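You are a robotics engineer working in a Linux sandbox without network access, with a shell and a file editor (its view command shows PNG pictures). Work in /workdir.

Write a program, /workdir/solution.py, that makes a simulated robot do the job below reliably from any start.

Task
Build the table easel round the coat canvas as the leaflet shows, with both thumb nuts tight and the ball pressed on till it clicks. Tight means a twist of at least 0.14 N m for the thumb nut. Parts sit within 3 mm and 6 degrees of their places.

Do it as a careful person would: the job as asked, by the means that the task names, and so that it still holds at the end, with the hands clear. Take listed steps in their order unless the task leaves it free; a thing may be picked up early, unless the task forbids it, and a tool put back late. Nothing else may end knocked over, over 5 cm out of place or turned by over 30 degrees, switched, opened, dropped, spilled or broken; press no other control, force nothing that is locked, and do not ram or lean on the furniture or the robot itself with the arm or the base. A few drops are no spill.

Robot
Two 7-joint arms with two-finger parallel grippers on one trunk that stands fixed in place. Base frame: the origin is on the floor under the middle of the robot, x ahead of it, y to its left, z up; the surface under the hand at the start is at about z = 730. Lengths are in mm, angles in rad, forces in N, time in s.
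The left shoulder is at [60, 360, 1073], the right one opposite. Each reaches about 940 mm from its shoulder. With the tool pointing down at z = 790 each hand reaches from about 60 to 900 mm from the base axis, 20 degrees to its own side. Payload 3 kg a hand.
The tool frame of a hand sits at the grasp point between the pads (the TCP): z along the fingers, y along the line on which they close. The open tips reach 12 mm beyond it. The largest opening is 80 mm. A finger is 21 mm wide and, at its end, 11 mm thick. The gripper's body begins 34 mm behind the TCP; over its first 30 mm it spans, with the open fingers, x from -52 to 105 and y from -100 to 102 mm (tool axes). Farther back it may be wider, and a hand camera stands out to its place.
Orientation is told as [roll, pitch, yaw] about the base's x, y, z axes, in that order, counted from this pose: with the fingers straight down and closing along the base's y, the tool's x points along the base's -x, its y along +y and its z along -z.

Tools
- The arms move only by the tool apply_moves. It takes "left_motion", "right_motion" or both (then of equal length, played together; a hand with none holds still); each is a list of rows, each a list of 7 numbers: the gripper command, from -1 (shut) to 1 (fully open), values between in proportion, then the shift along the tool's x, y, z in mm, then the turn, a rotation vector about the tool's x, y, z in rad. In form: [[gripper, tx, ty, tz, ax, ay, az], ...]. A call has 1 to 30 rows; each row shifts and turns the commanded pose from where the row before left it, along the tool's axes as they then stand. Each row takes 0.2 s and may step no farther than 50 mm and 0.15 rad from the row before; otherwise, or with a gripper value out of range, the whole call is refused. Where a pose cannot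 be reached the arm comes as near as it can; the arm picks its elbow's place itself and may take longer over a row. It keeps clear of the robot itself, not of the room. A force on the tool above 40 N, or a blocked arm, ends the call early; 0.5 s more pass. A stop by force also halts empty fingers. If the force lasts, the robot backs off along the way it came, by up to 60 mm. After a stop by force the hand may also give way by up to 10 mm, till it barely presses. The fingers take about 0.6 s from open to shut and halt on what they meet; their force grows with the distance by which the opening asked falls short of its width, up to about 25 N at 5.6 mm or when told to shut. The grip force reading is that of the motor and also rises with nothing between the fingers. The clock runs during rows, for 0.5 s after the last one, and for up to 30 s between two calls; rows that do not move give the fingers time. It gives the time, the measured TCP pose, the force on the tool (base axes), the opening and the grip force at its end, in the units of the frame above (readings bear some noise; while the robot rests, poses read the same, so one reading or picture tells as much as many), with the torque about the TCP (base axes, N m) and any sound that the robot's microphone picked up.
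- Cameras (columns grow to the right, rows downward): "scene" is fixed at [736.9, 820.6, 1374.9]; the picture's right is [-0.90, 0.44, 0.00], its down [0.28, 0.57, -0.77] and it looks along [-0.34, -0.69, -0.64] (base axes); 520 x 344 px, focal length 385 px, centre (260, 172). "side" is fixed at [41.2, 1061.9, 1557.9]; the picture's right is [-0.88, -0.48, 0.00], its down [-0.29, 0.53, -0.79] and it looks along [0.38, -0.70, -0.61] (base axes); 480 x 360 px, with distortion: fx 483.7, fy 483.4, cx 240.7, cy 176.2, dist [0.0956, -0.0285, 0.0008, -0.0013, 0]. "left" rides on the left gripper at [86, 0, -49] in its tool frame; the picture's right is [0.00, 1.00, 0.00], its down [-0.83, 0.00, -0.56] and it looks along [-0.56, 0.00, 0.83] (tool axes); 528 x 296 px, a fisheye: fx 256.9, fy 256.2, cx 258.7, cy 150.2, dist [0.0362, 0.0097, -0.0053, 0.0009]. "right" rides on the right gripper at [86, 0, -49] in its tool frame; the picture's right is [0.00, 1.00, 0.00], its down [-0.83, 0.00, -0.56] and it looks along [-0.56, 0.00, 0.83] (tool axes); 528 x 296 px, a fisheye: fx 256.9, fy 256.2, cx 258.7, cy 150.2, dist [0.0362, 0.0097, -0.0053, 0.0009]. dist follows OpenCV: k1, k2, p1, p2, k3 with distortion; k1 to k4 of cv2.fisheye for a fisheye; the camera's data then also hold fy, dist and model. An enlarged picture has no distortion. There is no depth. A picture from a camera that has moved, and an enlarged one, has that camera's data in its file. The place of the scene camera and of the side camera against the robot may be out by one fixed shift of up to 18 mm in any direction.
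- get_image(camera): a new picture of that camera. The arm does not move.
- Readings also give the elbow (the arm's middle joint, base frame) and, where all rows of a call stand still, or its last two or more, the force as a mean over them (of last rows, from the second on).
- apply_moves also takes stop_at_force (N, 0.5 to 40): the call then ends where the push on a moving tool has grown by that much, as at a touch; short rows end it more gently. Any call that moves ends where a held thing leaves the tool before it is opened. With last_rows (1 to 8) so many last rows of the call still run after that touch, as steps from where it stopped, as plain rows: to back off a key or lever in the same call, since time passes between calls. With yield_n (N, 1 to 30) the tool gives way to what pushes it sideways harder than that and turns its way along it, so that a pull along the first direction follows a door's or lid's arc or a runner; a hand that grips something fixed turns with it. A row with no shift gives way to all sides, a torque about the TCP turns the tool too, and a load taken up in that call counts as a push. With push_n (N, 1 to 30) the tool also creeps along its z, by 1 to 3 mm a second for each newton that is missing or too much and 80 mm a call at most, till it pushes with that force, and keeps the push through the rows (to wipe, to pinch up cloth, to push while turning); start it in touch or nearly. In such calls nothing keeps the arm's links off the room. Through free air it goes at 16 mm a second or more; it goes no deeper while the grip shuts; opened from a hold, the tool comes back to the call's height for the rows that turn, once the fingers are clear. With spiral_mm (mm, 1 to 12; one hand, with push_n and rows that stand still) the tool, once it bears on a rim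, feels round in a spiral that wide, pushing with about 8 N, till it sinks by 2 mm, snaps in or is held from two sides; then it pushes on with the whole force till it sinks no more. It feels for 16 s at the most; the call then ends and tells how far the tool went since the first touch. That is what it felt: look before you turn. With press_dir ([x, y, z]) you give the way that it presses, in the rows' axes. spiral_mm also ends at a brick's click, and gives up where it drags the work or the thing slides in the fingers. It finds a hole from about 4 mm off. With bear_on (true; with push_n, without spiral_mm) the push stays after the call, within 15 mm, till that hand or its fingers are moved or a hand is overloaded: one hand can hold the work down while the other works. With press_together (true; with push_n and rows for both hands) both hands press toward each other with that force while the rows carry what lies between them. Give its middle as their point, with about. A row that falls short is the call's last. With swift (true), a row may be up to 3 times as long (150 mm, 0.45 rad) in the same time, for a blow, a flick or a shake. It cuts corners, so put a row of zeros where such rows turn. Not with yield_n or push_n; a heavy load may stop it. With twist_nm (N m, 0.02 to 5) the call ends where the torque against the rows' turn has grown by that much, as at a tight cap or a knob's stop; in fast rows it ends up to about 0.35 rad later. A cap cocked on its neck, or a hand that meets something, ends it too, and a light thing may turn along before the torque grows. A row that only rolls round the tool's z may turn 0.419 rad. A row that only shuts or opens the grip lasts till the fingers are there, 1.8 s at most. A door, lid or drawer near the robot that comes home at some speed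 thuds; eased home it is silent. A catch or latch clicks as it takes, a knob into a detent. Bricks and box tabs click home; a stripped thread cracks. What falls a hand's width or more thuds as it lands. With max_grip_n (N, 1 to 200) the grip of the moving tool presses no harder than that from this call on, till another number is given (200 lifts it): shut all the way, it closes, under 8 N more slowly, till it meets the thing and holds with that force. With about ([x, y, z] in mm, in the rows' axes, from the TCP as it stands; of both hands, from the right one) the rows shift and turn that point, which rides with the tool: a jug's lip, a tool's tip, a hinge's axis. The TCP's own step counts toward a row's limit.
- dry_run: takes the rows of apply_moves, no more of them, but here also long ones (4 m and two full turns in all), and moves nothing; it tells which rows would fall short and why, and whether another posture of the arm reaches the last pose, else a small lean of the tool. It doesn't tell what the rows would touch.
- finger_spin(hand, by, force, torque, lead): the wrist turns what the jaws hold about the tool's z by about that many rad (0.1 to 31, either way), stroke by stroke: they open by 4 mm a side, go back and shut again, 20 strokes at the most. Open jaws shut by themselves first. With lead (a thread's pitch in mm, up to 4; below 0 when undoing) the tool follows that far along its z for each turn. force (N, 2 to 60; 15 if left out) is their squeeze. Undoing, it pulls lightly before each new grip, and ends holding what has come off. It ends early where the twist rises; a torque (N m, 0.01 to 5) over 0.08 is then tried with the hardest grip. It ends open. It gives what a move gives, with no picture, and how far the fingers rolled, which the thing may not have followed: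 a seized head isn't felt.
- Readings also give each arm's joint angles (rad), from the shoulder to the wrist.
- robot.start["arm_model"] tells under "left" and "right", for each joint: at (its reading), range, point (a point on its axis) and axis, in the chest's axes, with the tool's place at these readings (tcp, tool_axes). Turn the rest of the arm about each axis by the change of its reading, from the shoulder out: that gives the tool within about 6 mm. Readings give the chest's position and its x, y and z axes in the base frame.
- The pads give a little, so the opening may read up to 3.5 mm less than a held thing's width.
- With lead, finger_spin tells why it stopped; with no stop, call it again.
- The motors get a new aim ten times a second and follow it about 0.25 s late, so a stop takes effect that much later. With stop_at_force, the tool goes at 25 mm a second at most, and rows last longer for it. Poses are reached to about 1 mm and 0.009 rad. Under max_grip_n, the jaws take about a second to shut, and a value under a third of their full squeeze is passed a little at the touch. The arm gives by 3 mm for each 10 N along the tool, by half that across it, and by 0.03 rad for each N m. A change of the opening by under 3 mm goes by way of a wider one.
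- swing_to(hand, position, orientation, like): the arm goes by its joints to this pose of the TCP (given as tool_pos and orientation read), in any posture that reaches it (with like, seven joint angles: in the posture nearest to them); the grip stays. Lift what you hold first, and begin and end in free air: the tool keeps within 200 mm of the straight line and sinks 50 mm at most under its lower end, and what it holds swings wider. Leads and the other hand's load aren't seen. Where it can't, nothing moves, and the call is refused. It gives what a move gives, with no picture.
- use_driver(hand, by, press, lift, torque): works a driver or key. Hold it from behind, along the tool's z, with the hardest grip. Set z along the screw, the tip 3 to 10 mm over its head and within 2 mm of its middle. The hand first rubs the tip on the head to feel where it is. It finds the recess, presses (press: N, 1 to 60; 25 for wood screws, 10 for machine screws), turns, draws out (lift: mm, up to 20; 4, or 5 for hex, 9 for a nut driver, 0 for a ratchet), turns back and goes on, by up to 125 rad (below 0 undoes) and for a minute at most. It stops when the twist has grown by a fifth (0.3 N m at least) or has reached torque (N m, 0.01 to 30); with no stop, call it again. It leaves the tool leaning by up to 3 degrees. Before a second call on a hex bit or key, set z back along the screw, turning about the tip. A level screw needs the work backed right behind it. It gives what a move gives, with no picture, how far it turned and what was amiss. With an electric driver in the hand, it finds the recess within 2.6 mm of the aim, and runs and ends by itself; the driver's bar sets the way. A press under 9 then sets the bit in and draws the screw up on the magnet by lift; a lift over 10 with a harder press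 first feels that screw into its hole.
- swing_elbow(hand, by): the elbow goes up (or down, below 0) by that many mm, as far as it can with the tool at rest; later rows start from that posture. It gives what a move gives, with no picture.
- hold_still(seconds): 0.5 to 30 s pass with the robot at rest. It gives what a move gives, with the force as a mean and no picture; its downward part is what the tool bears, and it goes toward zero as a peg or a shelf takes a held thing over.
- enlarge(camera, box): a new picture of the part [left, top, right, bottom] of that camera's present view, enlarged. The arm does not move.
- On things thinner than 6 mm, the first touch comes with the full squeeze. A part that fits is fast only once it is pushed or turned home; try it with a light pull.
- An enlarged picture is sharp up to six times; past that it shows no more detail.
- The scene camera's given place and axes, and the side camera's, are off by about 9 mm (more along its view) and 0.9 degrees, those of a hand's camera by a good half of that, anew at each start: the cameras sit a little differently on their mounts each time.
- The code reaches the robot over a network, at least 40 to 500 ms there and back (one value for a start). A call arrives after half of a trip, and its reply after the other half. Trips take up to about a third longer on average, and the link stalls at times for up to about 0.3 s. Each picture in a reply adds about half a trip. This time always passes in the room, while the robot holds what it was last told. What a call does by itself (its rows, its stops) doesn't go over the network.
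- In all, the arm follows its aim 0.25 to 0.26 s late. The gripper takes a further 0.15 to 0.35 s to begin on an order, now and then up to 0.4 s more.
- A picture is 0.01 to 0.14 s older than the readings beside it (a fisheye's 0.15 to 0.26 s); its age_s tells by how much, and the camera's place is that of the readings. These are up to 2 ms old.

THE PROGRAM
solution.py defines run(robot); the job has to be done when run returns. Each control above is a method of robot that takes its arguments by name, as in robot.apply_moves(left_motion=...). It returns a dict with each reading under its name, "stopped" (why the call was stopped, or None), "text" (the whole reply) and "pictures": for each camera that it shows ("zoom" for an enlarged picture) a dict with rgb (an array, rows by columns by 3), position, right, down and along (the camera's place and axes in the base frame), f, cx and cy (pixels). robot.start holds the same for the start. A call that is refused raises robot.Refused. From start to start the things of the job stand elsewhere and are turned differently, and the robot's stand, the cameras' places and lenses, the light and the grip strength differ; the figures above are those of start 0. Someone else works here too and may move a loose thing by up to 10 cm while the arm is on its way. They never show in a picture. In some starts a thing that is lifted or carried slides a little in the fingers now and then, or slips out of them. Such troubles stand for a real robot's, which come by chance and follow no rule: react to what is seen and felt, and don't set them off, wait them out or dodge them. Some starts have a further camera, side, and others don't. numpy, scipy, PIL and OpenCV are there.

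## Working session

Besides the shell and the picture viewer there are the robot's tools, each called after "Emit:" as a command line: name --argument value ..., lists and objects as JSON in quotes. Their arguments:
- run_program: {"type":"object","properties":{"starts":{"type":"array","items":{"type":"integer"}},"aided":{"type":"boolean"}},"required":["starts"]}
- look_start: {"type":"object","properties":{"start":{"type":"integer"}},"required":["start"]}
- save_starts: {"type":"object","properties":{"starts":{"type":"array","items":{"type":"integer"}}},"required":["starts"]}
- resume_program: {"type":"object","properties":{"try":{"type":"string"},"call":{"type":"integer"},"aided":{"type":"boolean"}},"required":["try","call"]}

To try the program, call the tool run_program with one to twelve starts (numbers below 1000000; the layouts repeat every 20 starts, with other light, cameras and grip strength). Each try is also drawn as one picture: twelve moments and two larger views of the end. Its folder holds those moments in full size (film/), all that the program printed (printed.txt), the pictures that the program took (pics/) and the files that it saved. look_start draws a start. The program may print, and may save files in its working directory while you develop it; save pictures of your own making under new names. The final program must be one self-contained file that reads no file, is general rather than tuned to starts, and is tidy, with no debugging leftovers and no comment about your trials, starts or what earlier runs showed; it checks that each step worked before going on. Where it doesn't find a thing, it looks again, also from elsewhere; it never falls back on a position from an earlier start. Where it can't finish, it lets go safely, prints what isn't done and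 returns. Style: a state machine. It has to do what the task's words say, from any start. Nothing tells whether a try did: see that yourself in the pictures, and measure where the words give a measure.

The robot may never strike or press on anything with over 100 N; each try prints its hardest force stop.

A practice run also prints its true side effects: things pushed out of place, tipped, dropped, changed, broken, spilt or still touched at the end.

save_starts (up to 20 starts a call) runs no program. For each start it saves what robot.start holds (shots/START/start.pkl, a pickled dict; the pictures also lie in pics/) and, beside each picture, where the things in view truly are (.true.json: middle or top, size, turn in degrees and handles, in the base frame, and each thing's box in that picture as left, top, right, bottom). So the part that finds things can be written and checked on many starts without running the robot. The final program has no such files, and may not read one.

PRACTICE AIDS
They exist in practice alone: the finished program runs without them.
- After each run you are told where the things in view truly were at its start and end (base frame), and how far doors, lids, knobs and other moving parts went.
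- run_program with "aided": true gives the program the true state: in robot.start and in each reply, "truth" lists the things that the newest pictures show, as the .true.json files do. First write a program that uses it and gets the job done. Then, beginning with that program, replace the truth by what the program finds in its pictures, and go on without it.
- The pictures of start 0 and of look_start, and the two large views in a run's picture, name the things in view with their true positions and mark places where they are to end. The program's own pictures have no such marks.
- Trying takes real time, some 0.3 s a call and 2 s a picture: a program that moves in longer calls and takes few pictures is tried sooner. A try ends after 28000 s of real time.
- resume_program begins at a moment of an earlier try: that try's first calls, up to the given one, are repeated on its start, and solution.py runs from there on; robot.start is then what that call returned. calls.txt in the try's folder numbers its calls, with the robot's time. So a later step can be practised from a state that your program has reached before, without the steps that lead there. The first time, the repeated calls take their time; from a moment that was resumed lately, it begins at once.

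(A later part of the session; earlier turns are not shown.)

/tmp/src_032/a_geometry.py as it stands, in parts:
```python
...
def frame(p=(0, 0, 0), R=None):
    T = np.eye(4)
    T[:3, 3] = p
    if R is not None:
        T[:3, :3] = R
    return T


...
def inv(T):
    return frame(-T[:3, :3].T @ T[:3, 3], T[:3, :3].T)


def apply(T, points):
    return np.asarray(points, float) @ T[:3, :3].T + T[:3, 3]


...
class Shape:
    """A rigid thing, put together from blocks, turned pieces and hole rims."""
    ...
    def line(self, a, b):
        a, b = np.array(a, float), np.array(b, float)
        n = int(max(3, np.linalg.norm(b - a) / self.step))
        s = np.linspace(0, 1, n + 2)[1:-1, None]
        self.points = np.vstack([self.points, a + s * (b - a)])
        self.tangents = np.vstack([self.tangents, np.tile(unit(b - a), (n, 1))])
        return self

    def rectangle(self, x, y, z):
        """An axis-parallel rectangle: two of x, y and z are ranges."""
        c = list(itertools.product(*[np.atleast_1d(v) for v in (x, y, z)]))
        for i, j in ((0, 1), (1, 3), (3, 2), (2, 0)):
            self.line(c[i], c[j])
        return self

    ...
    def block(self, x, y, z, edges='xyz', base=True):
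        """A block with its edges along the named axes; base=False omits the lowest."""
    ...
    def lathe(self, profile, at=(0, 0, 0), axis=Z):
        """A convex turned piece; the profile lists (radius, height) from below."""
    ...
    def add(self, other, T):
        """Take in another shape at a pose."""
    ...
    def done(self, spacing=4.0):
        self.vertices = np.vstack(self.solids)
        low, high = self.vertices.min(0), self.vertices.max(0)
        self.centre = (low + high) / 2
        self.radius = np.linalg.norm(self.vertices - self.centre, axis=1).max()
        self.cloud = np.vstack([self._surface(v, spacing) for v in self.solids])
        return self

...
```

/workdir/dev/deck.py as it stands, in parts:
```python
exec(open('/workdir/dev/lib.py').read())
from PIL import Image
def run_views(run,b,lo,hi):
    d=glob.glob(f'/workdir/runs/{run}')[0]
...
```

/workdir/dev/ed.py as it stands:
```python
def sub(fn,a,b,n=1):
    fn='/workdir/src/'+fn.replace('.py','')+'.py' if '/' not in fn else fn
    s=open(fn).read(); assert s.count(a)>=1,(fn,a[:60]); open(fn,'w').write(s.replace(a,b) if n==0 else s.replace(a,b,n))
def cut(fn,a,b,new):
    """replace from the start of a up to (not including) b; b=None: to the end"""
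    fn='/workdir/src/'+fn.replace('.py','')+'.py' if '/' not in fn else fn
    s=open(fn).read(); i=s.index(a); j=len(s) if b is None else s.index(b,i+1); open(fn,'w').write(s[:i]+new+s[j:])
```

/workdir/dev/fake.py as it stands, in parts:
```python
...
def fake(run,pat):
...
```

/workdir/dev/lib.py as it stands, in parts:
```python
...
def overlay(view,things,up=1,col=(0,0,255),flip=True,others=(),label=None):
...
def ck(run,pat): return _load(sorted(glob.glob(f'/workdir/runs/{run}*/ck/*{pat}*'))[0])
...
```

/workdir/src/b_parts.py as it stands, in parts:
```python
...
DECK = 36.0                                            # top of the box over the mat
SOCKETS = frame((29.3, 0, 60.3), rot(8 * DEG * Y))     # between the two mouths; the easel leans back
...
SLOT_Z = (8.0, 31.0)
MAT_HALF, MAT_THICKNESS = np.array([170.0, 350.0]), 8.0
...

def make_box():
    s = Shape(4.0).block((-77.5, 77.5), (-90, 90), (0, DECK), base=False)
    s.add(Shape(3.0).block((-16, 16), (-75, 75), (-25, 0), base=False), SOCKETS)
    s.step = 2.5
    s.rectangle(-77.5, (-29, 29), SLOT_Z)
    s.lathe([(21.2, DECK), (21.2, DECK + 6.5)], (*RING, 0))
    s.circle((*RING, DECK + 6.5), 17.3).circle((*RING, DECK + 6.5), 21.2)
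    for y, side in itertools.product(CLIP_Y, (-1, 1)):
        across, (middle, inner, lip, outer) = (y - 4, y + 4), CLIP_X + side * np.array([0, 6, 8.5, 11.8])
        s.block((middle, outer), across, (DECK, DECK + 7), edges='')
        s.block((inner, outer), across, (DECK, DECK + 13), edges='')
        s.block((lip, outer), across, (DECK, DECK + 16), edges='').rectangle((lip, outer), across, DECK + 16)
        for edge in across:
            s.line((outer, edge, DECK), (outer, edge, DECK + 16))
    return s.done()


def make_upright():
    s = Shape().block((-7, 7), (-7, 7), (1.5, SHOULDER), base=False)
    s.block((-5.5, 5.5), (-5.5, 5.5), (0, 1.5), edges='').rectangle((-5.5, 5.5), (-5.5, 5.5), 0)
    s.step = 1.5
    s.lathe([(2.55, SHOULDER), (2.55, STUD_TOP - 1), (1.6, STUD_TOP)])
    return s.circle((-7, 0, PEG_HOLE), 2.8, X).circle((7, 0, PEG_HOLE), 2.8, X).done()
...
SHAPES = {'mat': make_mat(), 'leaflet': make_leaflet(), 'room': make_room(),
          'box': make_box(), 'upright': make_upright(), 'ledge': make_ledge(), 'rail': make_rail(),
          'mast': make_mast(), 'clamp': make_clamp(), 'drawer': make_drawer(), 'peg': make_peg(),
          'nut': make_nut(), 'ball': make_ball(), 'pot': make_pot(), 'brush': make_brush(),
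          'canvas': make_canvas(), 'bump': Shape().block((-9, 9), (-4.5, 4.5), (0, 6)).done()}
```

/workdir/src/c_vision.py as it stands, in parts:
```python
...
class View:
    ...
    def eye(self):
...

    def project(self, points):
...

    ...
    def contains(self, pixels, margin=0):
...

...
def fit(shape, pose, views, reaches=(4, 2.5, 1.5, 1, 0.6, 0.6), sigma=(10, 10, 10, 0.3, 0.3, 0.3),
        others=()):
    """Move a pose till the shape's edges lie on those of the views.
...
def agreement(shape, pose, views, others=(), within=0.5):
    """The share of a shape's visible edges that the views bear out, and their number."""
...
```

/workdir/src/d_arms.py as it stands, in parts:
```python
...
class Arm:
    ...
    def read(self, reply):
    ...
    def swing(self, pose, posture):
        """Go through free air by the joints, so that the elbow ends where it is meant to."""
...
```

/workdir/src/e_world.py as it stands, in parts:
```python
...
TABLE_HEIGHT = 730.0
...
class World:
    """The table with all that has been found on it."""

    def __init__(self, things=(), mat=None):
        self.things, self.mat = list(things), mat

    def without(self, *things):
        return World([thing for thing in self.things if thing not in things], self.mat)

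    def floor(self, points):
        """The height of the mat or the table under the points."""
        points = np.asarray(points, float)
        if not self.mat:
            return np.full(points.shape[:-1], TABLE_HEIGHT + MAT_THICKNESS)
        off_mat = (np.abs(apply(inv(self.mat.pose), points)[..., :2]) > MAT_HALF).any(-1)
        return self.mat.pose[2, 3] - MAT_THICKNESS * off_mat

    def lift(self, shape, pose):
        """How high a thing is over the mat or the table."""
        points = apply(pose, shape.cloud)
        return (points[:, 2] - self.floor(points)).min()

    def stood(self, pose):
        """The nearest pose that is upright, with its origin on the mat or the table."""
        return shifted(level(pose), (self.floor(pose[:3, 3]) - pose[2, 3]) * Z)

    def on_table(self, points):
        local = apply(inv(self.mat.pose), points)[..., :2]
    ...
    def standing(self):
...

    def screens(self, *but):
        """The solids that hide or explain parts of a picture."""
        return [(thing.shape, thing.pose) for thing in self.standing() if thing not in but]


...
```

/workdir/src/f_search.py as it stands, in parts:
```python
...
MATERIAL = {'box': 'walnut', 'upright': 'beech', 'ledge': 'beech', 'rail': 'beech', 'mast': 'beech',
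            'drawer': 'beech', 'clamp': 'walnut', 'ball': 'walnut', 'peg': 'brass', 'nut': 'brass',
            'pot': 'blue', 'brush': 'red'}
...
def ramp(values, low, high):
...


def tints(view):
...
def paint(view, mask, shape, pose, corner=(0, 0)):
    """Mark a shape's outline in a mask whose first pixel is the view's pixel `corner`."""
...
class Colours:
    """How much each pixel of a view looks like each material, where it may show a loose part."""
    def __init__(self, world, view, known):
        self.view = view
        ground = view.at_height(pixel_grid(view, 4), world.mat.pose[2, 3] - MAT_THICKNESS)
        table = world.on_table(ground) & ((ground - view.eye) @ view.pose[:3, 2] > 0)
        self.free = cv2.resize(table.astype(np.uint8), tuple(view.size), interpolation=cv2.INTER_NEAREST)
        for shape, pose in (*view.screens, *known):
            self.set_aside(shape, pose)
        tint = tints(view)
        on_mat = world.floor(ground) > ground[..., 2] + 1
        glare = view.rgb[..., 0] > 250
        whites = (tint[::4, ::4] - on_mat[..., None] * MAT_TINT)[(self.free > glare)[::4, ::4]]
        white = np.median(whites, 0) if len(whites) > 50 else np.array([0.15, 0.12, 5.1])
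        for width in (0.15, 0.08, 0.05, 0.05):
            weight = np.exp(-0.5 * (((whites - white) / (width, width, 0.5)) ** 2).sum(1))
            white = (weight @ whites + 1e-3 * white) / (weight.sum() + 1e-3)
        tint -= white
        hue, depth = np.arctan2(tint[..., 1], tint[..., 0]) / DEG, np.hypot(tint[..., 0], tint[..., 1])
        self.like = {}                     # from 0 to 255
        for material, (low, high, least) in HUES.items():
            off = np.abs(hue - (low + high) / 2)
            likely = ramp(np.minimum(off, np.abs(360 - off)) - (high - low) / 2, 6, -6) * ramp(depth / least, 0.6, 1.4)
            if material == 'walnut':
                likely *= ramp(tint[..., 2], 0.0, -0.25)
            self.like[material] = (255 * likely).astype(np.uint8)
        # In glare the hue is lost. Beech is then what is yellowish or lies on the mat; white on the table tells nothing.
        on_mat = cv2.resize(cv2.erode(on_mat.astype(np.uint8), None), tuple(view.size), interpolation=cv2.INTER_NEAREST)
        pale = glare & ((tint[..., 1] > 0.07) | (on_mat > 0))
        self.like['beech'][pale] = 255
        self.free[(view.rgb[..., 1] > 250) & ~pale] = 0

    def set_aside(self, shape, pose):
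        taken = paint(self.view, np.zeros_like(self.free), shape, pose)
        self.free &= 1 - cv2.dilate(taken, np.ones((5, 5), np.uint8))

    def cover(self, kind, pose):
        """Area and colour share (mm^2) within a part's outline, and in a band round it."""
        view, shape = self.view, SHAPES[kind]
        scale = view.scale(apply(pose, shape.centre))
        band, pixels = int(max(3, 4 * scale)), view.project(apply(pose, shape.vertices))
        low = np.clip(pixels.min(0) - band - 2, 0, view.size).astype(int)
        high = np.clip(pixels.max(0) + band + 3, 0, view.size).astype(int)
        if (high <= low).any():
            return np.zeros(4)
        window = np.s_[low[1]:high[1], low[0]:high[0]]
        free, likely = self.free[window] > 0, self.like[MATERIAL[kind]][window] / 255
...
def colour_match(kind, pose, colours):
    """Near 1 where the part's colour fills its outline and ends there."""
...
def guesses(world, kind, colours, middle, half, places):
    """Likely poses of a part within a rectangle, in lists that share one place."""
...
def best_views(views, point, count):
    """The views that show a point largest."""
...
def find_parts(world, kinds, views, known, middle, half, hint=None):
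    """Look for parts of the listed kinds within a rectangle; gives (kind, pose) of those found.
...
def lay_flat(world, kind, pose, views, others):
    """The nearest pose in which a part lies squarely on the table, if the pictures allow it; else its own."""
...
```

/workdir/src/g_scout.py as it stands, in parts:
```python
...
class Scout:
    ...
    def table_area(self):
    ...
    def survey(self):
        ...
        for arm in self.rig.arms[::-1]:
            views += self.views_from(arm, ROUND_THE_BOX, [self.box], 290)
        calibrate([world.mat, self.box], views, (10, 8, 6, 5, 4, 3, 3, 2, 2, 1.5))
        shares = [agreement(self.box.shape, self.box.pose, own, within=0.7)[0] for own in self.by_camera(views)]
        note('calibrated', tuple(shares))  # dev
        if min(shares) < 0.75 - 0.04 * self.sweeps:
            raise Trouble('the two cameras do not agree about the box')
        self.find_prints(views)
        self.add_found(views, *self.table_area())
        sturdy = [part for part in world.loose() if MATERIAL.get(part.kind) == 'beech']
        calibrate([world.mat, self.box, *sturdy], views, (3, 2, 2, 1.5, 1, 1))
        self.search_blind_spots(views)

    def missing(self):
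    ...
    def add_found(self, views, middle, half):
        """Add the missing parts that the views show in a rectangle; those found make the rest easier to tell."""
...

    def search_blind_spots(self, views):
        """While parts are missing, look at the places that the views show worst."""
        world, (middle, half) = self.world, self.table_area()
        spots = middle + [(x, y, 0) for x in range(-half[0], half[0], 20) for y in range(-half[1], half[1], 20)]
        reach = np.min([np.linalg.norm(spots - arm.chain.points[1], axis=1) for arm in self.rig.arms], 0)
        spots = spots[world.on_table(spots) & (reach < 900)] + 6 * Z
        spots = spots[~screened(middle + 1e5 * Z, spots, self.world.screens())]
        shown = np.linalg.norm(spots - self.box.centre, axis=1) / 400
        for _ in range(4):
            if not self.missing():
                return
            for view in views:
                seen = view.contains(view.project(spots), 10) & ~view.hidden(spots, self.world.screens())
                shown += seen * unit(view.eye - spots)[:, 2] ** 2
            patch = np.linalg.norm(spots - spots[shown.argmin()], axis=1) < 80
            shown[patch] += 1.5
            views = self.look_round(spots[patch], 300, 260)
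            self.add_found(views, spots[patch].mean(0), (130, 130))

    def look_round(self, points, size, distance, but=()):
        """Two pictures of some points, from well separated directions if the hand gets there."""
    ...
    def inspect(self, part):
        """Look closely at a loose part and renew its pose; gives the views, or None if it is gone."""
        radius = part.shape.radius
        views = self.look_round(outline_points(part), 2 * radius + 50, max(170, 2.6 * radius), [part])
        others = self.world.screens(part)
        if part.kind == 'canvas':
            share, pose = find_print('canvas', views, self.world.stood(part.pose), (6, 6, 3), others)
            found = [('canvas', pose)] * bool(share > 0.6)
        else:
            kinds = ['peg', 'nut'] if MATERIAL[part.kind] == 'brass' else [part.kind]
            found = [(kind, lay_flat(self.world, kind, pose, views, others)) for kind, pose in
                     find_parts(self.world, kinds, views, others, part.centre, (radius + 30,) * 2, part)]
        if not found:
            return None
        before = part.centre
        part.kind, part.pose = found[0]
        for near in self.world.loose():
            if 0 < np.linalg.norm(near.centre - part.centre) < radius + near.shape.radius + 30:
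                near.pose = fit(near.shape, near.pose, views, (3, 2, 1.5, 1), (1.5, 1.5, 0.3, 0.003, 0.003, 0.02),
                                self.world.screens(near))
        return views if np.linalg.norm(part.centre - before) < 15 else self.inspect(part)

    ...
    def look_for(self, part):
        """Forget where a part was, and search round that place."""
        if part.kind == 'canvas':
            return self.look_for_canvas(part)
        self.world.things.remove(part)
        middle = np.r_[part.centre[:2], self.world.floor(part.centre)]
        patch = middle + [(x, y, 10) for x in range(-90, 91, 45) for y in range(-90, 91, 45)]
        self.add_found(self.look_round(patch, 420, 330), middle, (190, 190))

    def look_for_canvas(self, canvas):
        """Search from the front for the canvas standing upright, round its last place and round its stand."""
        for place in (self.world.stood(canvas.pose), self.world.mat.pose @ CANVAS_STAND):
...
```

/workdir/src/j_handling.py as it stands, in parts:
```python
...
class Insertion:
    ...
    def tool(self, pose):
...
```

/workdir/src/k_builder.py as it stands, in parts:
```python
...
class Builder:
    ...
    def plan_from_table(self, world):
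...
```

View /workdir/view/deck.png

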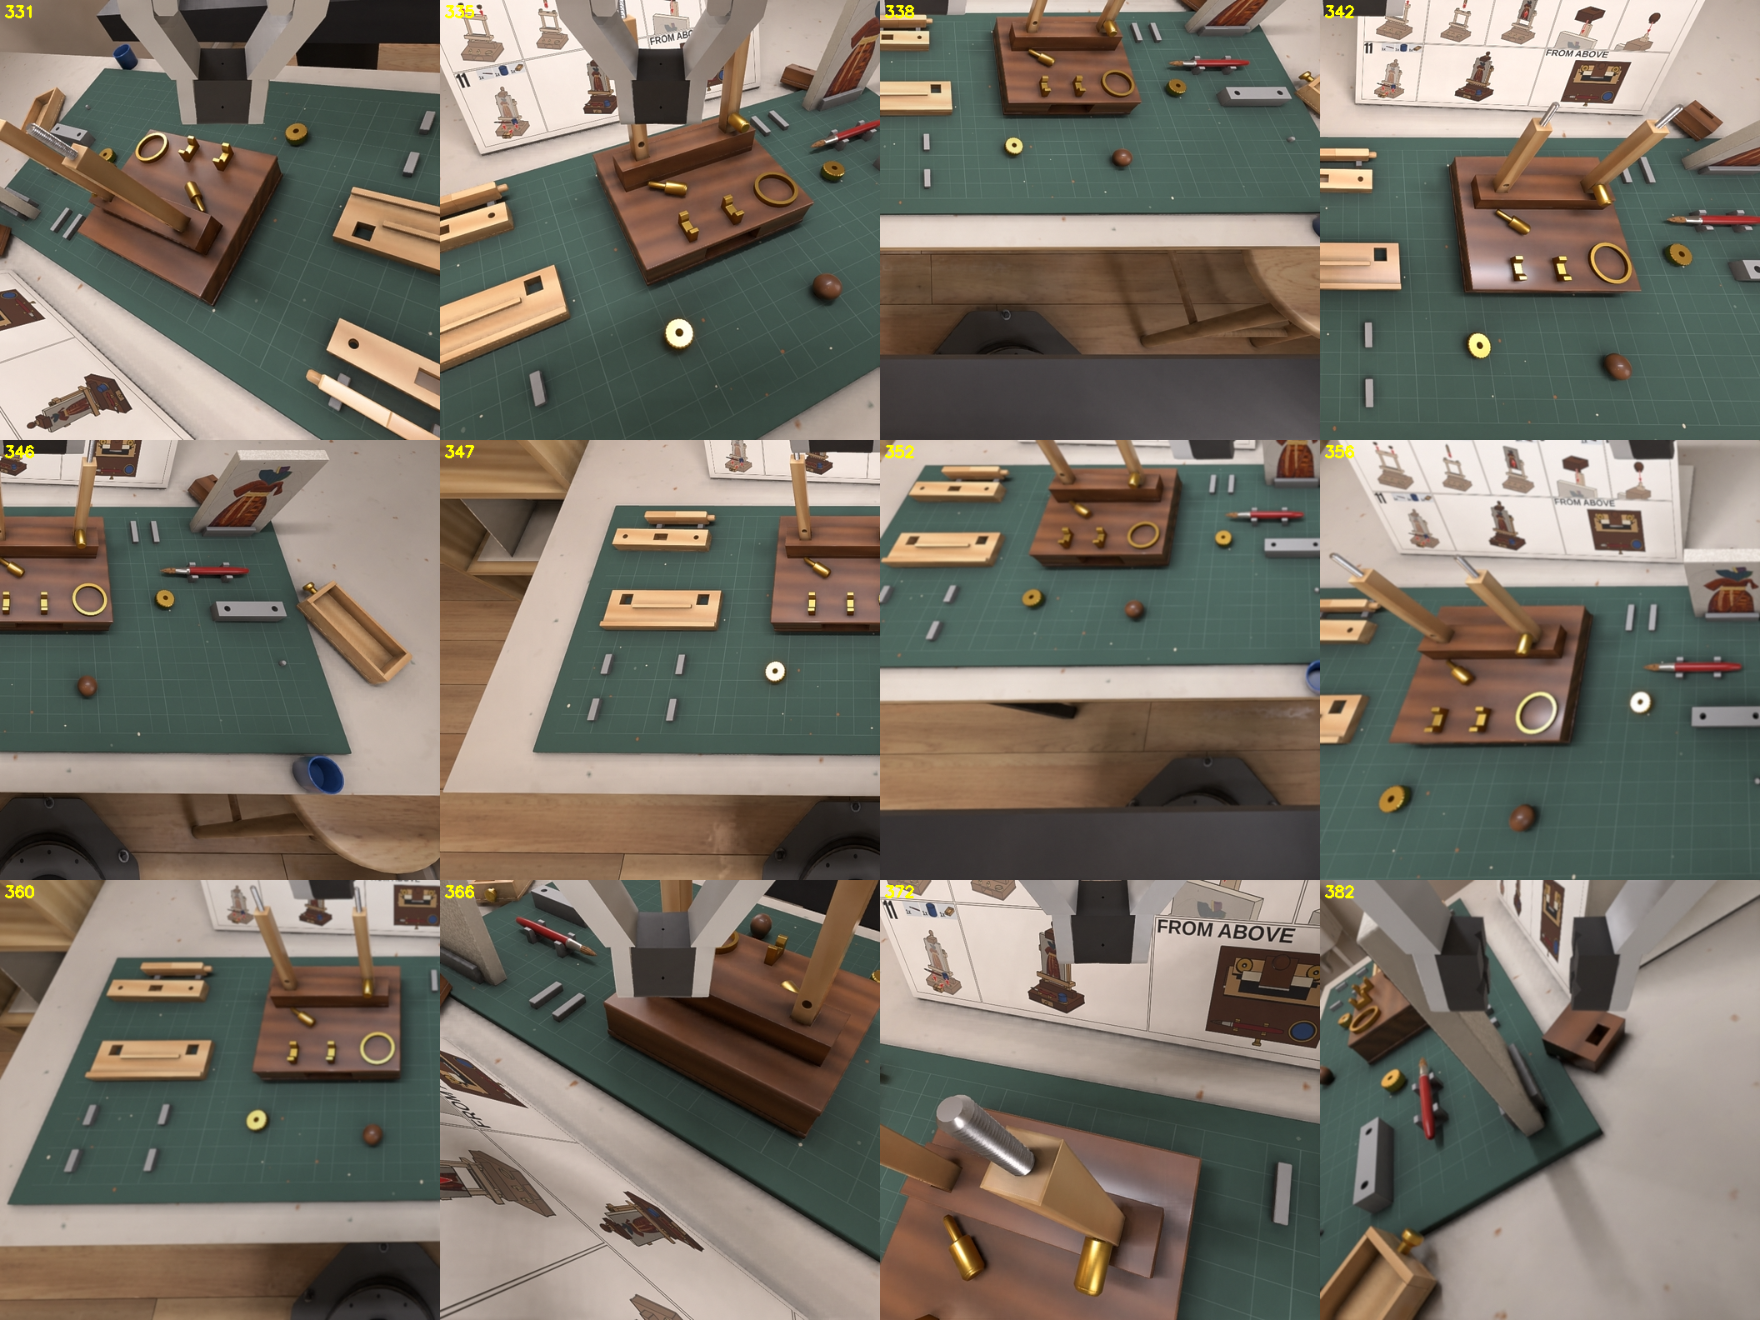

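```bash
cd /workdir; sed -n '/^class Shape/,$p' src/a_geometry.py; cat > /tmp/e1.py <<'E'
exec(open('/workdir/dev/ed.py').read())
sub('b_parts','''def make_box():
    s = Shape(4.0).block((-77.5, 77.5), (-90, 90), (0, DECK), base=False)
    s.add(Shape(3.0).block((-16, 16), (-75, 75), (-25, 0), base=False), SOCKETS)
    s.step = 2.5
    s.rectangle(-77.5, (-29, 29), SLOT_Z)
    s.lathe(''','''def make_fittings():
    """What stands on the box: the socket block, the pot's ring and the brush's clips."""
    s = Shape(2.5).add(Shape(3.0).block((-16, 16), (-75, 75), (-25, 0), base=False), SOCKETS)
    s.lathe(''')
sub('b_parts','''            s.line((outer, edge, DECK), (outer, edge, DECK + 16))
    return s.done()
''','''            s.line((outer, edge, DECK), (outer, edge, DECK + 16))
    return s


def make_box():
    s = Shape(4.0).block((-77.5, 77.5), (-90, 90), (0, DECK), base=False).add(make_fittings(), np.eye(4))
    s.step = 2.5
    return s.rectangle(-77.5, (-29, 29), SLOT_Z).done()
''')
sub('b_parts',"""          'box': make_box(), 'upright'""","""          'deck': Shape().block((-77.5, 77.5), (-90, 90), (DECK - 1, DECK)).done(), 'fittings': make_fittings().done(),
          'box': make_box(), 'upright'""")
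sub('e_world','''    """The table with all that has been found on it."""

    def __init__(self, things=(), mat=None):
        self.things, self.mat = list(things), mat

    def without(self, *things):
        return World([thing for thing in self.things if thing not in things], self.mat)

    def floor(self, points):
        """The height of the mat or the table under the points."""
        points = np.asarray(points, float)
        if not self.mat:
            return np.full(points.shape[:-1], TABLE_HEIGHT + MAT_THICKNESS)
        off_mat = (np.abs(apply(inv(self.mat.pose), points)[..., :2]) > MAT_HALF).any(-1)
        return self.mat.pose[2, 3] - MAT_THICKNESS * off_mat

    def lift(self, shape, pose):
        """How high a thing is over the mat or the table."""
''','''    """The table with all that has been found on it. If deck is the box, it is its top that counts as the floor."""

    def __init__(self, things=(), mat=None, deck=None):
        self.things, self.mat, self.deck = list(things), mat, deck

    def without(self, *things):
        return World([thing for thing in self.things if thing not in things], self.mat)

    def on_mat(self, points):
        return (np.abs(apply(inv(self.mat.pose), points)[..., :2]) <= MAT_HALF).all(-1)

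    def floor(self, points):
        """The height of what is under the points."""
        points = np.asarray(points, float)
        if self.deck:
            return np.full(points.shape[:-1], self.deck.pose[2, 3] + DECK)
        if not self.mat:
            return np.full(points.shape[:-1], TABLE_HEIGHT + MAT_THICKNESS)
        return self.mat.pose[2, 3] - MAT_THICKNESS * ~self.on_mat(points)

    def lift(self, shape, pose):
        """How high a thing is over the floor."""
''')
sub('f_search','''        on_mat = world.floor(ground) > ground[..., 2] + 1
''','''        on_mat = world.on_mat(ground)
''')
sub('f_search','''        self.free[(view.rgb[..., 1] > 250) & ~pale] = 0

''','''        self.free[(view.rgb[..., 1] > 250) & ~pale] = 0
        if world.deck:
            self.keep_to_deck(world.deck, known, tint)

    def keep_to_deck(self, box, known, tint):
        """Count the top of the box alone, and there only what differs from its wood."""
        self.free = paint(self.view, np.zeros_like(self.free), SHAPES['deck'], box.pose)
        for shape, pose in (*self.view.screens, *known):
            if apply(pose, shape.vertices)[:, 2].max() > box.pose[2, 3] + DECK:
                self.set_aside(SHAPES['fittings'] if shape is box.shape else shape, pose)
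        if self.free.any():
            change = tint - np.median(tint[self.free > 0], 0)
            unlike = ramp(np.hypot(change[..., 0], change[..., 1]) + 0.4 * np.maximum(change[..., 2], 0), 0.15, 0.3)
            self.like = {material: (like * unlike).astype(np.uint8) for material, like in self.like.items()}

''')
sub('g_scout','''    def search_blind_spots(self, views):''','''    def deck_level(self):
        return World(self.world.things, self.world.mat, self.box)

    def search_deck(self):
        """Look on top of the box for missing parts that may have dropped there."""
        kinds = [kind for kind in self.missing() if MATERIAL[kind] != MATERIAL['box']]
        if kinds:
            spots = apply(self.box.pose, list(itertools.product((-70, -35, 0, 62), (-80, -25, 25, 80), [DECK + 8])))
            views = self.look_round(spots, 280, 250)
            for kind, pose in find_parts(self.deck_level(), kinds, views, self.world.screens(), spots.mean(0), (90, 95)):
                self.world.add(kind, pose)

    def search_blind_spots(self, views):''')
sub('g_scout','''            found = [(kind, lay_flat(self.world, kind, pose, views, others)) for kind, pose in
                     find_parts(self.world, kinds, views, others, part.centre, (radius + 30,) * 2, part)]
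''','''            world = self.deck_level() if self.world.lift(part.shape, part.pose) > DECK - 6 else self.world
            found = [(kind, lay_flat(world, kind, pose, views, others)) for kind, pose in
                     find_parts(world, kinds, views, others, part.centre, (radius + 30,) * 2, part)]
''')
sub('g_scout','''        self.add_found(views, *self.table_area())
        self.search_blind_spots(views)

    def look_for(self''','''        self.add_found(views, *self.table_area())
        self.search_deck()
        self.search_blind_spots(views)

    def look_for(self''')
sub('g_scout','''        self.add_found(self.look_round(patch, 420, 330), middle, (190, 190))
''','''        self.add_found(self.look_round(patch, 420, 330), middle, (190, 190))
        if np.linalg.norm(middle - self.box.centre) < 170:
            self.search_deck()
''')
E
python3 /tmp/e1.py; cat > /tmp/d2.py <<'E'
exec(open('/workdir/dev/deck.py').read())
note=lambda *a:None
b=ck('041_start112','0335_left_peg_FIND'); b.world.deck=None
vs=run_views('041_start112',b,327,600)
P=np.array([533,67,782.]); print(b.scout.missing())
vs=[v for v in vs if v.contains(v.project(P),5)]
W=b.scout.deck_level()
for i in range(0,min(len(vs),24),2):
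    t=time.time(); f=find_parts(W,['peg'],vs[i:i+2],b.world.screens(),b.scout.box.centre,(90,95))
    print([v.n for v in vs[i:i+2]],[(k,apply(T,SHAPES[k].centre),T[:3,2]) for k,T in f],round(time.time()-t,1))
    f=find_parts(W,['nut','nut','pot','brush','mast','upright','rail','ledge','drawer'],vs[i:i+2],b.world.screens(),b.scout.box.centre,(90,95))
    print('    false:',[(k,apply(T,SHAPES[k].centre)) for k,T in f])
ims=[]
for v in vs[:8]:
    c=Colours(W,v,b.world.screens()); ims.append(cv2.resize(np.dstack([c.free*90,c.like['brass']*c.free,np.maximum(c.like['beech'],c.like['red'])*c.free])[::-1,::-1],(400,400)))
cv2.imwrite('/workdir/view/deck.png',np.vstack([np.hstack(ims[:4]),np.hstack(ims[4:])]))
E
OPENBLAS_NUM_THREADS=1 python3 /tmp/d2.py
```

```text
class Shape:
    """A rigid thing, put together from blocks, turned pieces and hole rims."""

    def __init__(self, step=3.0):
        self.step = step
        self.solids = []
        self.planes = []
        self.lathes = []
        self.points = np.zeros((0, 3))
        self.tangents = np.zeros((0, 3))

    def solid(self, vertices):
        vertices = np.asarray(vertices, float)
        self.solids.append(vertices)
        self.planes.append(np.unique(ConvexHull(vertices).equations.round(5), axis=0))
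        return self

    def line(self, a, b):
        a, b = np.array(a, float), np.array(b, float)
        n = int(max(3, np.linalg.norm(b - a) / self.step))
        s = np.linspace(0, 1, n + 2)[1:-1, None]
        self.points = np.vstack([self.points, a + s * (b - a)])
        self.tangents = np.vstack([self.tangents, np.tile(unit(b - a), (n, 1))])
        return self

    def rectangle(self, x, y, z):
        """An axis-parallel rectangle: two of x, y and z are ranges."""
        c = list(itertools.product(*[np.atleast_1d(v) for v in (x, y, z)]))
        for i, j in ((0, 1), (1, 3), (3, 2), (2, 0)):
            self.line(c[i], c[j])
        return self

    def circle(self, centre, radius, axis=Z):
        a = np.linspace(0, 2 * np.pi, int(max(16, 7 * radius / self.step)), endpoint=False)
        ring = np.column_stack([np.cos(a), np.sin(a), 0 * a]) @ swing(Z, axis).T
        self.points = np.vstack([self.points, np.add(centre, radius * ring)])
        self.tangents = np.vstack([self.tangents, np.cross(axis, ring)])
        return self

    def block(self, x, y, z, edges='xyz', base=True):
        """A block with its edges along the named axes; base=False omits the lowest."""
        c = np.array(list(itertools.product(x, y, z)), float)
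        for i, j in itertools.combinations(range(8), 2):
            along = np.flatnonzero(c[i] != c[j])
            if len(along) == 1 and 'xyz'[along[0]] in edges and (base or c[j, 2] != z[0]):
                self.line(c[i], c[j])
        return self.solid(c)

    def lathe(self, profile, at=(0, 0, 0), axis=Z):
        """A convex turned piece; the profile lists (radius, height) from below."""
        profile = np.array(profile, float)
        T = frame(at, swing(Z, axis))
        self.lathes.append((profile, T))
        a = np.linspace(0, 2 * np.pi, 16, endpoint=False)
        rings = [np.column_stack([r * np.cos(a), r * np.sin(a), z + 0 * a]) for r, z in profile]
        return self.solid(apply(T, np.vstack(rings)))

    def add(self, other, T):
        """Take in another shape at a pose."""
        for vertices in other.solids:
            self.solid(apply(T, vertices))
        self.lathes += [(profile, T @ place) for profile, place in other.lathes]
        self.points = np.vstack([self.points, apply(T, other.points)])
        self.tangents = np.vstack([self.tangents, other.tangents @ T[:3, :3].T])
        return self

    def done(self, spacing=4.0):
        self.vertices = np.vstack(self.solids)
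        low, high = self.vertices.min(0), self.vertices.max(0)
        self.centre = (low + high) / 2
        self.radius = np.linalg.norm(self.vertices - self.centre, axis=1).max()
        self.cloud = np.vstack([self._surface(v, spacing) for v in self.solids])
        return self

    @staticmethod
    def _surface(vertices, spacing):
        """Points that cover a solid's surface."""
        found = []
        for a, b, c in vertices[ConvexHull(vertices).simplices]:
            n = int(np.ceil(max(np.linalg.norm(e) for e in (b - a, c - a, c - b)) / spacing * 1.5))
            u, v = np.triu_indices(n + 1)
            found.append(a + np.outer(u, b - a) / n + np.outer(n - v, c - a) / n)
        found = np.vstack(found)
        _, first = np.unique(np.round(found / spacing), axis=0, return_index=True)
        return np.vstack([vertices[::1 + len(vertices) // 40], found[first]])

    def blocks(self, eye, points, shrink=0.3):
        """Which sight lines from eye to the points pass through the shape."""
        hidden = np.zeros(len(points), bool)
        rays = points - eye
        for planes in self.planes:
            start = planes[:, :3] @ eye + planes[:, 3] + shrink
            rate = rays @ planes[:, :3].T
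            rate[np.abs(rate) < 1e-9] = 1e-9
            t = -start / rate
            enter = np.where(rate < 0, t, 0).max(1)
            leave = np.where(rate > 0, t, 1).min(1)
            hidden |= enter < np.minimum(leave, 1)
        return hidden

    def _contour(self, profile, eye):
        """Outline points and tangents of a turned piece, seen from eye."""
        r, z = profile.T
        bearing, reach = np.arctan2(eye[1], eye[0]), max(np.hypot(eye[0], eye[1]), 1e-6)
        normal = unit(np.column_stack([np.diff(z), -np.diff(r)]))
        limit = (r[:-1] - normal[:, 1] / normal[:, 0] * (eye[2] - z[:-1])) / reach
        half = np.arccos(np.clip(limit, -1, 1))
        points, tangents = [], []
        for i in np.flatnonzero(np.abs(limit) < 1):
            for a in (bearing - half[i], bearing + half[i]):
                ends = np.column_stack([r[i:i + 2] * np.cos(a), r[i:i + 2] * np.sin(a), z[i:i + 2]])
                n = int(max(1, np.linalg.norm(ends[1] - ends[0]) / self.step))
                points.append(ends[0] + np.outer((np.arange(n) + 0.5) / n, ends[1] - ends[0]))
                tangents.append(np.tile(unit(ends[1] - ends[0]), (n, 1)))
        half = np.r_[np.pi * (eye[2] < z[0]), half, np.pi * (eye[2] > z[-1])]
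        for i in range(len(r)):
            n = int(abs(half[i + 1] - half[i]) * r[i] / self.step + 0.5)
            if n:
                a = half[i] + (half[i + 1] - half[i]) * (np.arange(n) + 0.5) / n
                a = np.r_[bearing - a, bearing + a]
                points.append(np.column_stack([r[i] * np.cos(a), r[i] * np.sin(a), z[i] + 0 * a]))
                tangents.append(np.column_stack([-np.sin(a), np.cos(a), 0 * a]))
        if not points:
            return np.zeros((0, 3)), np.zeros((0, 3))
        return np.vstack(points), np.vstack(tangents)

    def edges(self, eye):
        """Points and tangents of all edges that are in sight from eye."""
        return self._edges(tuple(6 * np.round(eye / 6)))

    @functools.lru_cache(maxsize=256)
    def _edges(self, eye):
        eye = np.array(eye)
        points, tangents = [self.points], [self.tangents]
        for profile, T in self.lathes:
            p, t = self._contour(profile, apply(inv(T), eye))
            points.append(apply(T, p))
            tangents.append(t @ T[:3, :3].T)
        points, tangents = np.vstack(points), np.vstack(tangents)
        seen = ~self.blocks(eye, points)
        return points[seen], tangents[seen]
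['peg']
[331, 335] [('peg', array([531.42,  66.61, 781.28]), array([-0.54, -0.82, -0.2 ]))] 0.5
    false: [('nut', array([525.78,  61.55, 787.04]))]
[338, 342] [('peg', array([530.48,  67.67, 780.22]), array([-0.54, -0.84, -0.03]))] 0.6
    false: [('nut', array([526.03,  61.07, 780.49]))]
[346, 347] [('peg', array([522.35,  59.31, 793.59]), array([ 0.22, -0.27, -0.94]))] 0.4
    false: [('nut', array([528.64,  61.79, 782.26]))]
[352, 356] [('peg', array([532.87,  65.84, 781.22]), array([-0.58, -0.81,  0.06]))] 0.5
    false: [('nut', array([525.96,  53.14, 789.2 ]))]
[360, 366] [('peg', array([534.93,  66.93, 777.62]), array([-0.58, -0.81,  0.07]))] 0.3
    false: [('nut', array([530.24,  62.11, 785.77]))]
[372, 382] [('peg', array([522.  ,  53.36, 780.25]), array([ 0.59,  0.81, -0.01]))] 0.3
    false: []
[409, 413] [('peg', array([532.33,  66.14, 776.41]), array([-0.54, -0.84, -0.02]))] 0.4
    false: [('nut', array([525.65,  59.64, 785.9 ]))]
[418, 424] [('peg', array([533.45,  67.17, 779.63]), array([-0.59, -0.81,  0.  ]))] 0.4
    false: [('nut', array([527.2 ,  59.05, 782.57]))]
[428, 432] [('peg', array([534.55,  68.47, 776.95]), array([-0.6 , -0.8 ,  0.02]))] 0.5
    false: [('mast', array([542.72,  80.28, 792.01]))]
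[438, 444] [('peg', array([521.84,  53.66, 779.73]), array([ 0.58,  0.81, -0.01]))] 0.3
    false: []
[454, 469] [] 0.1
    false: []
[472, 476] [('peg', array([532.15,  66.72, 777.8 ]), array([-0.55, -0.83,  0.01]))] 0.6
    false: [('nut', array([527.31,  60.9 , 781.09]))]
```

```bash
cd /workdir; cat > /tmp/d3.py <<'E'
exec(open('/workdir/dev/deck.py').read())
note=lambda *a:None
b=ck('041_start112','0335_left_peg_FIND'); b.world.deck=None
vs={v.n:v for v in run_views('041_start112',b,327,600)}
W=b.scout.deck_level(); ims=[];ims2=[]
for pair in ((372,382),(438,444)):
  f=find_parts(W,['peg'],[vs[n] for n in pair],b.world.screens(),b.scout.box.centre,(90,95))
  for n in pair:
    v=vs[n]
    c=Colours(W,v,b.world.screens()); ims.append(cv2.resize(np.dstack([c.free*90,c.like['brass']*c.free,np.maximum(c.like['beech'],c.like['red'])*c.free])[::-1,::-1],(450,450)))
    ims2.append(cv2.resize(overlay(v,[(SHAPES[k],T) for k,T in f]+[(SHAPES['box'],b.scout.box.pose)]),(450,450)))
cv2.imwrite('/workdir/view/deck.png',np.vstack([np.hstack(ims),np.hstack(ims2)]))
E
OPENBLAS_NUM_THREADS=1 python3 /tmp/d3.py
```

```text
(no output)
```

View /workdir/view/deck.png

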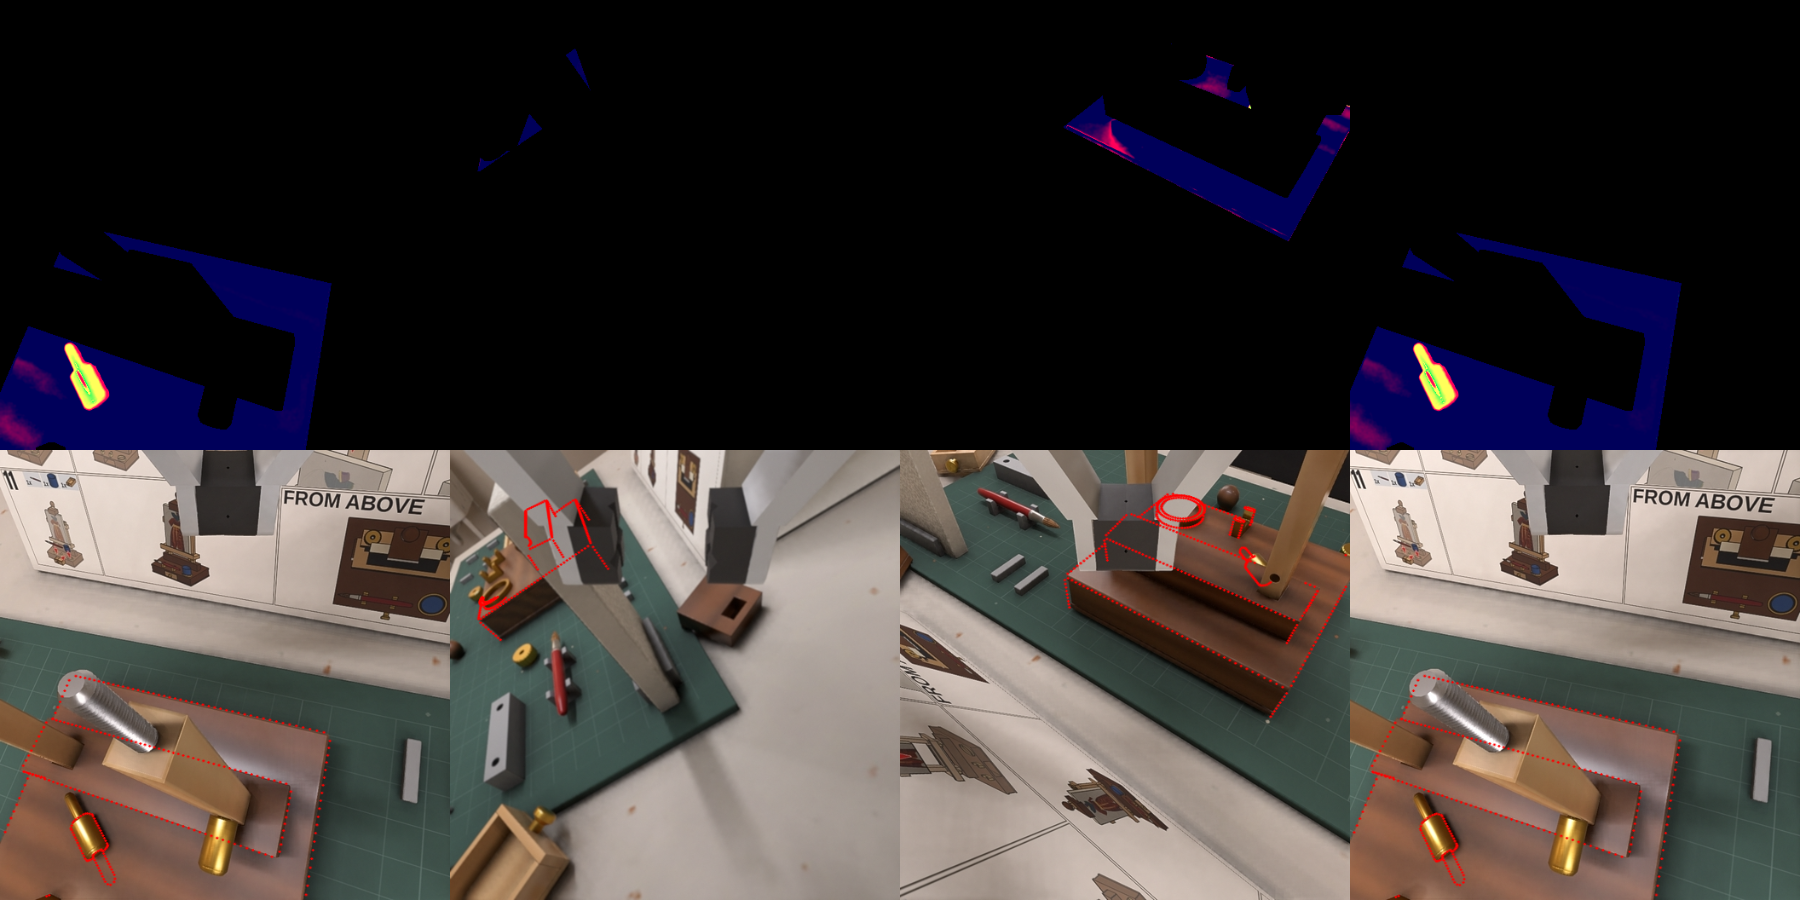

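```bash
cd /workdir; cat > /tmp/d4.py <<'E'
exec(open('/workdir/dev/deck.py').read())
note=lambda *a:None
b=ck('041_start112','0335_left_peg_FIND'); b.world.deck=None
vs={v.n:v for v in run_views('041_start112',b,327,600)}
W=b.scout.deck_level(); sh=SHAPES['peg']
for pair in ((372,382),(438,444)):
  known=b.world.screens()
  cs=[Colours(W,vs[n],known) for n in pair]
  for poses in guesses(W,'peg',cs,b.scout.box.centre,(90,95),2):
    print('place')
    views=best_views([c.view for c in cs],apply(poses[0],sh.centre),4)
    for T in poses:
        F=fit(sh,T,views,(6,4,3,2,1.5),(6,6,5,.2,.2,.25),known)
        print('  ',apply(T,sh.centre),T[:3,2],'->',apply(F,sh.centre),F[:3,2],agreement(sh,F,views,known),round(colour_match('peg',F,cs),2),round(W.lift(sh,F),1))
E
OPENBLAS_NUM_THREADS=1 python3 /tmp/d4.py
```

```text
place
   [533.11  66.38 781.02] [-0.5  -0.87  0.  ] -> [529.4   75.74 763.73] [-0.56 -0.81 -0.18] (np.float64(0.0), 0) 0.54 -20.4
   [527.21  52.2  794.17] [-0.  0. -1.] -> [528.16  50.3  792.37] [-0.18  0.3  -0.94] (np.float64(0.4677229237551805), 31) 0.49 -2.2
   [527.53  49.7  794.17] [0. 0. 1.] -> [527.72  48.67 794.64] [ 0.14 -0.09  0.99] (np.float64(0.4374213687937189), 60) 0.36 0.5
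   [524.13  54.73 781.02] [0.5  0.87 0.  ] -> [521.98  53.33 780.08] [ 0.58  0.82 -0.02] (np.float64(0.5974659773563032), 76) 0.54 -1.3
place
   [533.11  66.38 781.02] [-0.5  -0.87  0.  ] -> [529.62  75.17 764.42] [-0.57 -0.81 -0.16] (np.float64(0.0), 0) 0.5 -19.4
   [527.21  52.2  794.17] [-0.  0. -1.] -> [526.49  50.02 791.41] [-0.21  0.3  -0.93] (np.float64(0.49501864711313914), 28) 0.4 -3.1
   [527.53  49.7  794.17] [0. 0. 1.] -> [527.93  48.4  795.25] [ 0.15 -0.1   0.98] (np.float64(0.40726400101516175), 60) 0.32 1.1
   [524.13  54.73 781.02] [0.5  0.87 0.  ] -> [521.77  53.79 779.43] [ 0.58  0.81 -0.01] (np.float64(0.6011716047942942), 74) 0.52 -1.8
```

```bash
cd /workdir; cat > /tmp/e2.py <<'E'
exec(open('/workdir/dev/ed.py').read())
sub('e_world','''        return [(thing.shape, thing.pose) for thing in self.standing() if thing not in but]
''','''        return [(SHAPES['fittings'] if thing is self.deck else thing.shape, thing.pose)
                for thing in self.standing() if thing not in but]
''')
sub('f_search','''        for shape, pose in (*view.screens, *known):
            self.set_aside(shape, pose)
        tint = tints(view)
''','''        for shape, pose in (*view.screens, *known, *([(world.deck.shape, world.deck.pose)] if world.deck else ())):
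            self.set_aside(shape, pose)
        tint = tints(view)
''')
sub('f_search',"""                self.set_aside(SHAPES['fittings'] if shape is box.shape else shape, pose)
""","""                self.set_aside(shape, pose)
""")
sub('g_scout','''            views = self.look_round(spots, 280, 250)
            for kind, pose in find_parts(self.deck_level(), kinds, views, self.world.screens(), spots.mean(0), (90, 95)):
''','''            deck, views = self.deck_level(), self.look_round(spots, 280, 250)
            for kind, pose in find_parts(deck, kinds, views, deck.screens(), spots.mean(0), (90, 95)):
''')
sub('g_scout','''        others = self.world.screens(part)
        if part.kind == 'canvas':
''','''        world = self.deck_level() if self.world.lift(part.shape, part.pose) > DECK - 6 else self.world
        others = world.screens(part)
        if part.kind == 'canvas':
''')
sub('g_scout','''            world = self.deck_level() if self.world.lift(part.shape, part.pose) > DECK - 6 else self.world
            found =''','''            found =''')
E
python3 /tmp/e2.py; sed -i 's/b.world.screens()/W.screens()/g' /tmp/d2.py; OPENBLAS_NUM_THREADS=1 python3 /tmp/d2.py | grep -v false
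cat > /tmp/d5.py <<'E'
exec(open('/workdir/dev/fake.py').read())
note=lambda *a:None
b=fake('041_start112','0335_left_peg_FIND'); b.world.deck=None
B=b.scout.box.pose[:3,3]
rng=np.random.default_rng(1)
cases=[((533,67),(-.57,-.82,0))]+[((B[0]+x,B[1]+y),(np.cos(a),np.sin(a),0)) for x,y,a in ((3,40,1.57),(3,-20,-1.57),(-12,0,0),(-25,60,0.7),(-30,20,2.3),(-12,50,3.14),(-60,70,1),(62,0,1.57))]
for (x,y),ax in cases:
    part=b.world.add('peg',frame((x,y,B[2]+DECK+6.35),swing(Z,np.array(ax)))@frame(-SHAPES['peg'].centre)); b.part=part
    t=time.time(); r=b.plan_from_table(b.world)
    b.errands=[part]; r2=b.plan_from_table(b.world) if not r.by else r; b.errands=[]
    print((round(x-B[0]),round(y-B[1])),np.round(ax,2),r.by,round(r.cost,1),r2.by,round(r2.cost,1),r2.by and r2.option.before.tool[:3,2],round(time.time()-t,1))
    b.world.things.remove(part)
E
OPENBLAS_NUM_THREADS=1 python3 /tmp/d5.py
```

```text
['peg']
[331, 335] [('peg', array([531.42,  66.61, 781.28]), array([-0.54, -0.82, -0.2 ]))] 0.3
[338, 342] [('peg', array([530.48,  67.67, 780.22]), array([-0.54, -0.84, -0.03]))] 0.4
[346, 347] [('peg', array([522.35,  59.31, 793.59]), array([ 0.22, -0.27, -0.94]))] 0.2
[352, 356] [('peg', array([532.87,  65.84, 781.22]), array([-0.58, -0.81,  0.06]))] 0.3
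[360, 366] [('peg', array([534.93,  66.93, 777.62]), array([-0.58, -0.81,  0.07]))] 0.3
[372, 382] [('peg', array([522.  ,  53.36, 780.25]), array([ 0.59,  0.81, -0.01]))] 0.2
[409, 413] [('peg', array([532.33,  66.14, 776.41]), array([-0.54, -0.84, -0.02]))] 0.3
[418, 424] [('peg', array([533.45,  67.17, 779.63]), array([-0.59, -0.81,  0.  ]))] 0.3
[428, 432] [('peg', array([534.55,  68.47, 776.95]), array([-0.6 , -0.8 ,  0.02]))] 0.3
[438, 444] [('peg', array([521.84,  53.66, 779.73]), array([ 0.58,  0.81, -0.01]))] 0.2
[454, 469] [] 0.1
[472, 476] [('peg', array([532.16,  66.47, 777.53]), array([-0.58, -0.82,  0.04]))] 0.5
(-4, 38) [-0.57 -0.82  0.  ] None 30.0 stopover 11.1 [ 0.49  0.09 -0.87] 15.6
(3, 40) [0. 1. 0.] None 30.0 shift_box 5.1 [-0.  0. -1.] 35.3
(3, -20) [ 0. -1.  0.] None 30.0 shift_box 5.9 [-0.  0. -1.] 49.4
(-12, 0) [1. 0. 0.] hand_over 7.1 hand_over 7.1 [ 0.64 -0.   -0.77] 30.0
(-25, 60) [0.76 0.64 0.  ] stopover 7.6 stopover 7.6 [ 0.26  0.22 -0.94] 39.5
(-30, 20) [-0.67  0.75  0.  ] direct 3.2 direct 3.2 [ 0.43 -0.48 -0.77] 7.7
(-12, 50) [-1.  0.  0.] direct 3.5 direct 3.5 [ 0.5  -0.   -0.87] 8.2
(-60, 70) [0.54 0.84 0.  ] stopover 7.1 stopover 7.1 [ 0. -0. -1.] 43.0
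(62, 0) [0. 1. 0.] stopover 7.7 stopover 7.7 [-0.57  0.   -0.82] 29.3
```

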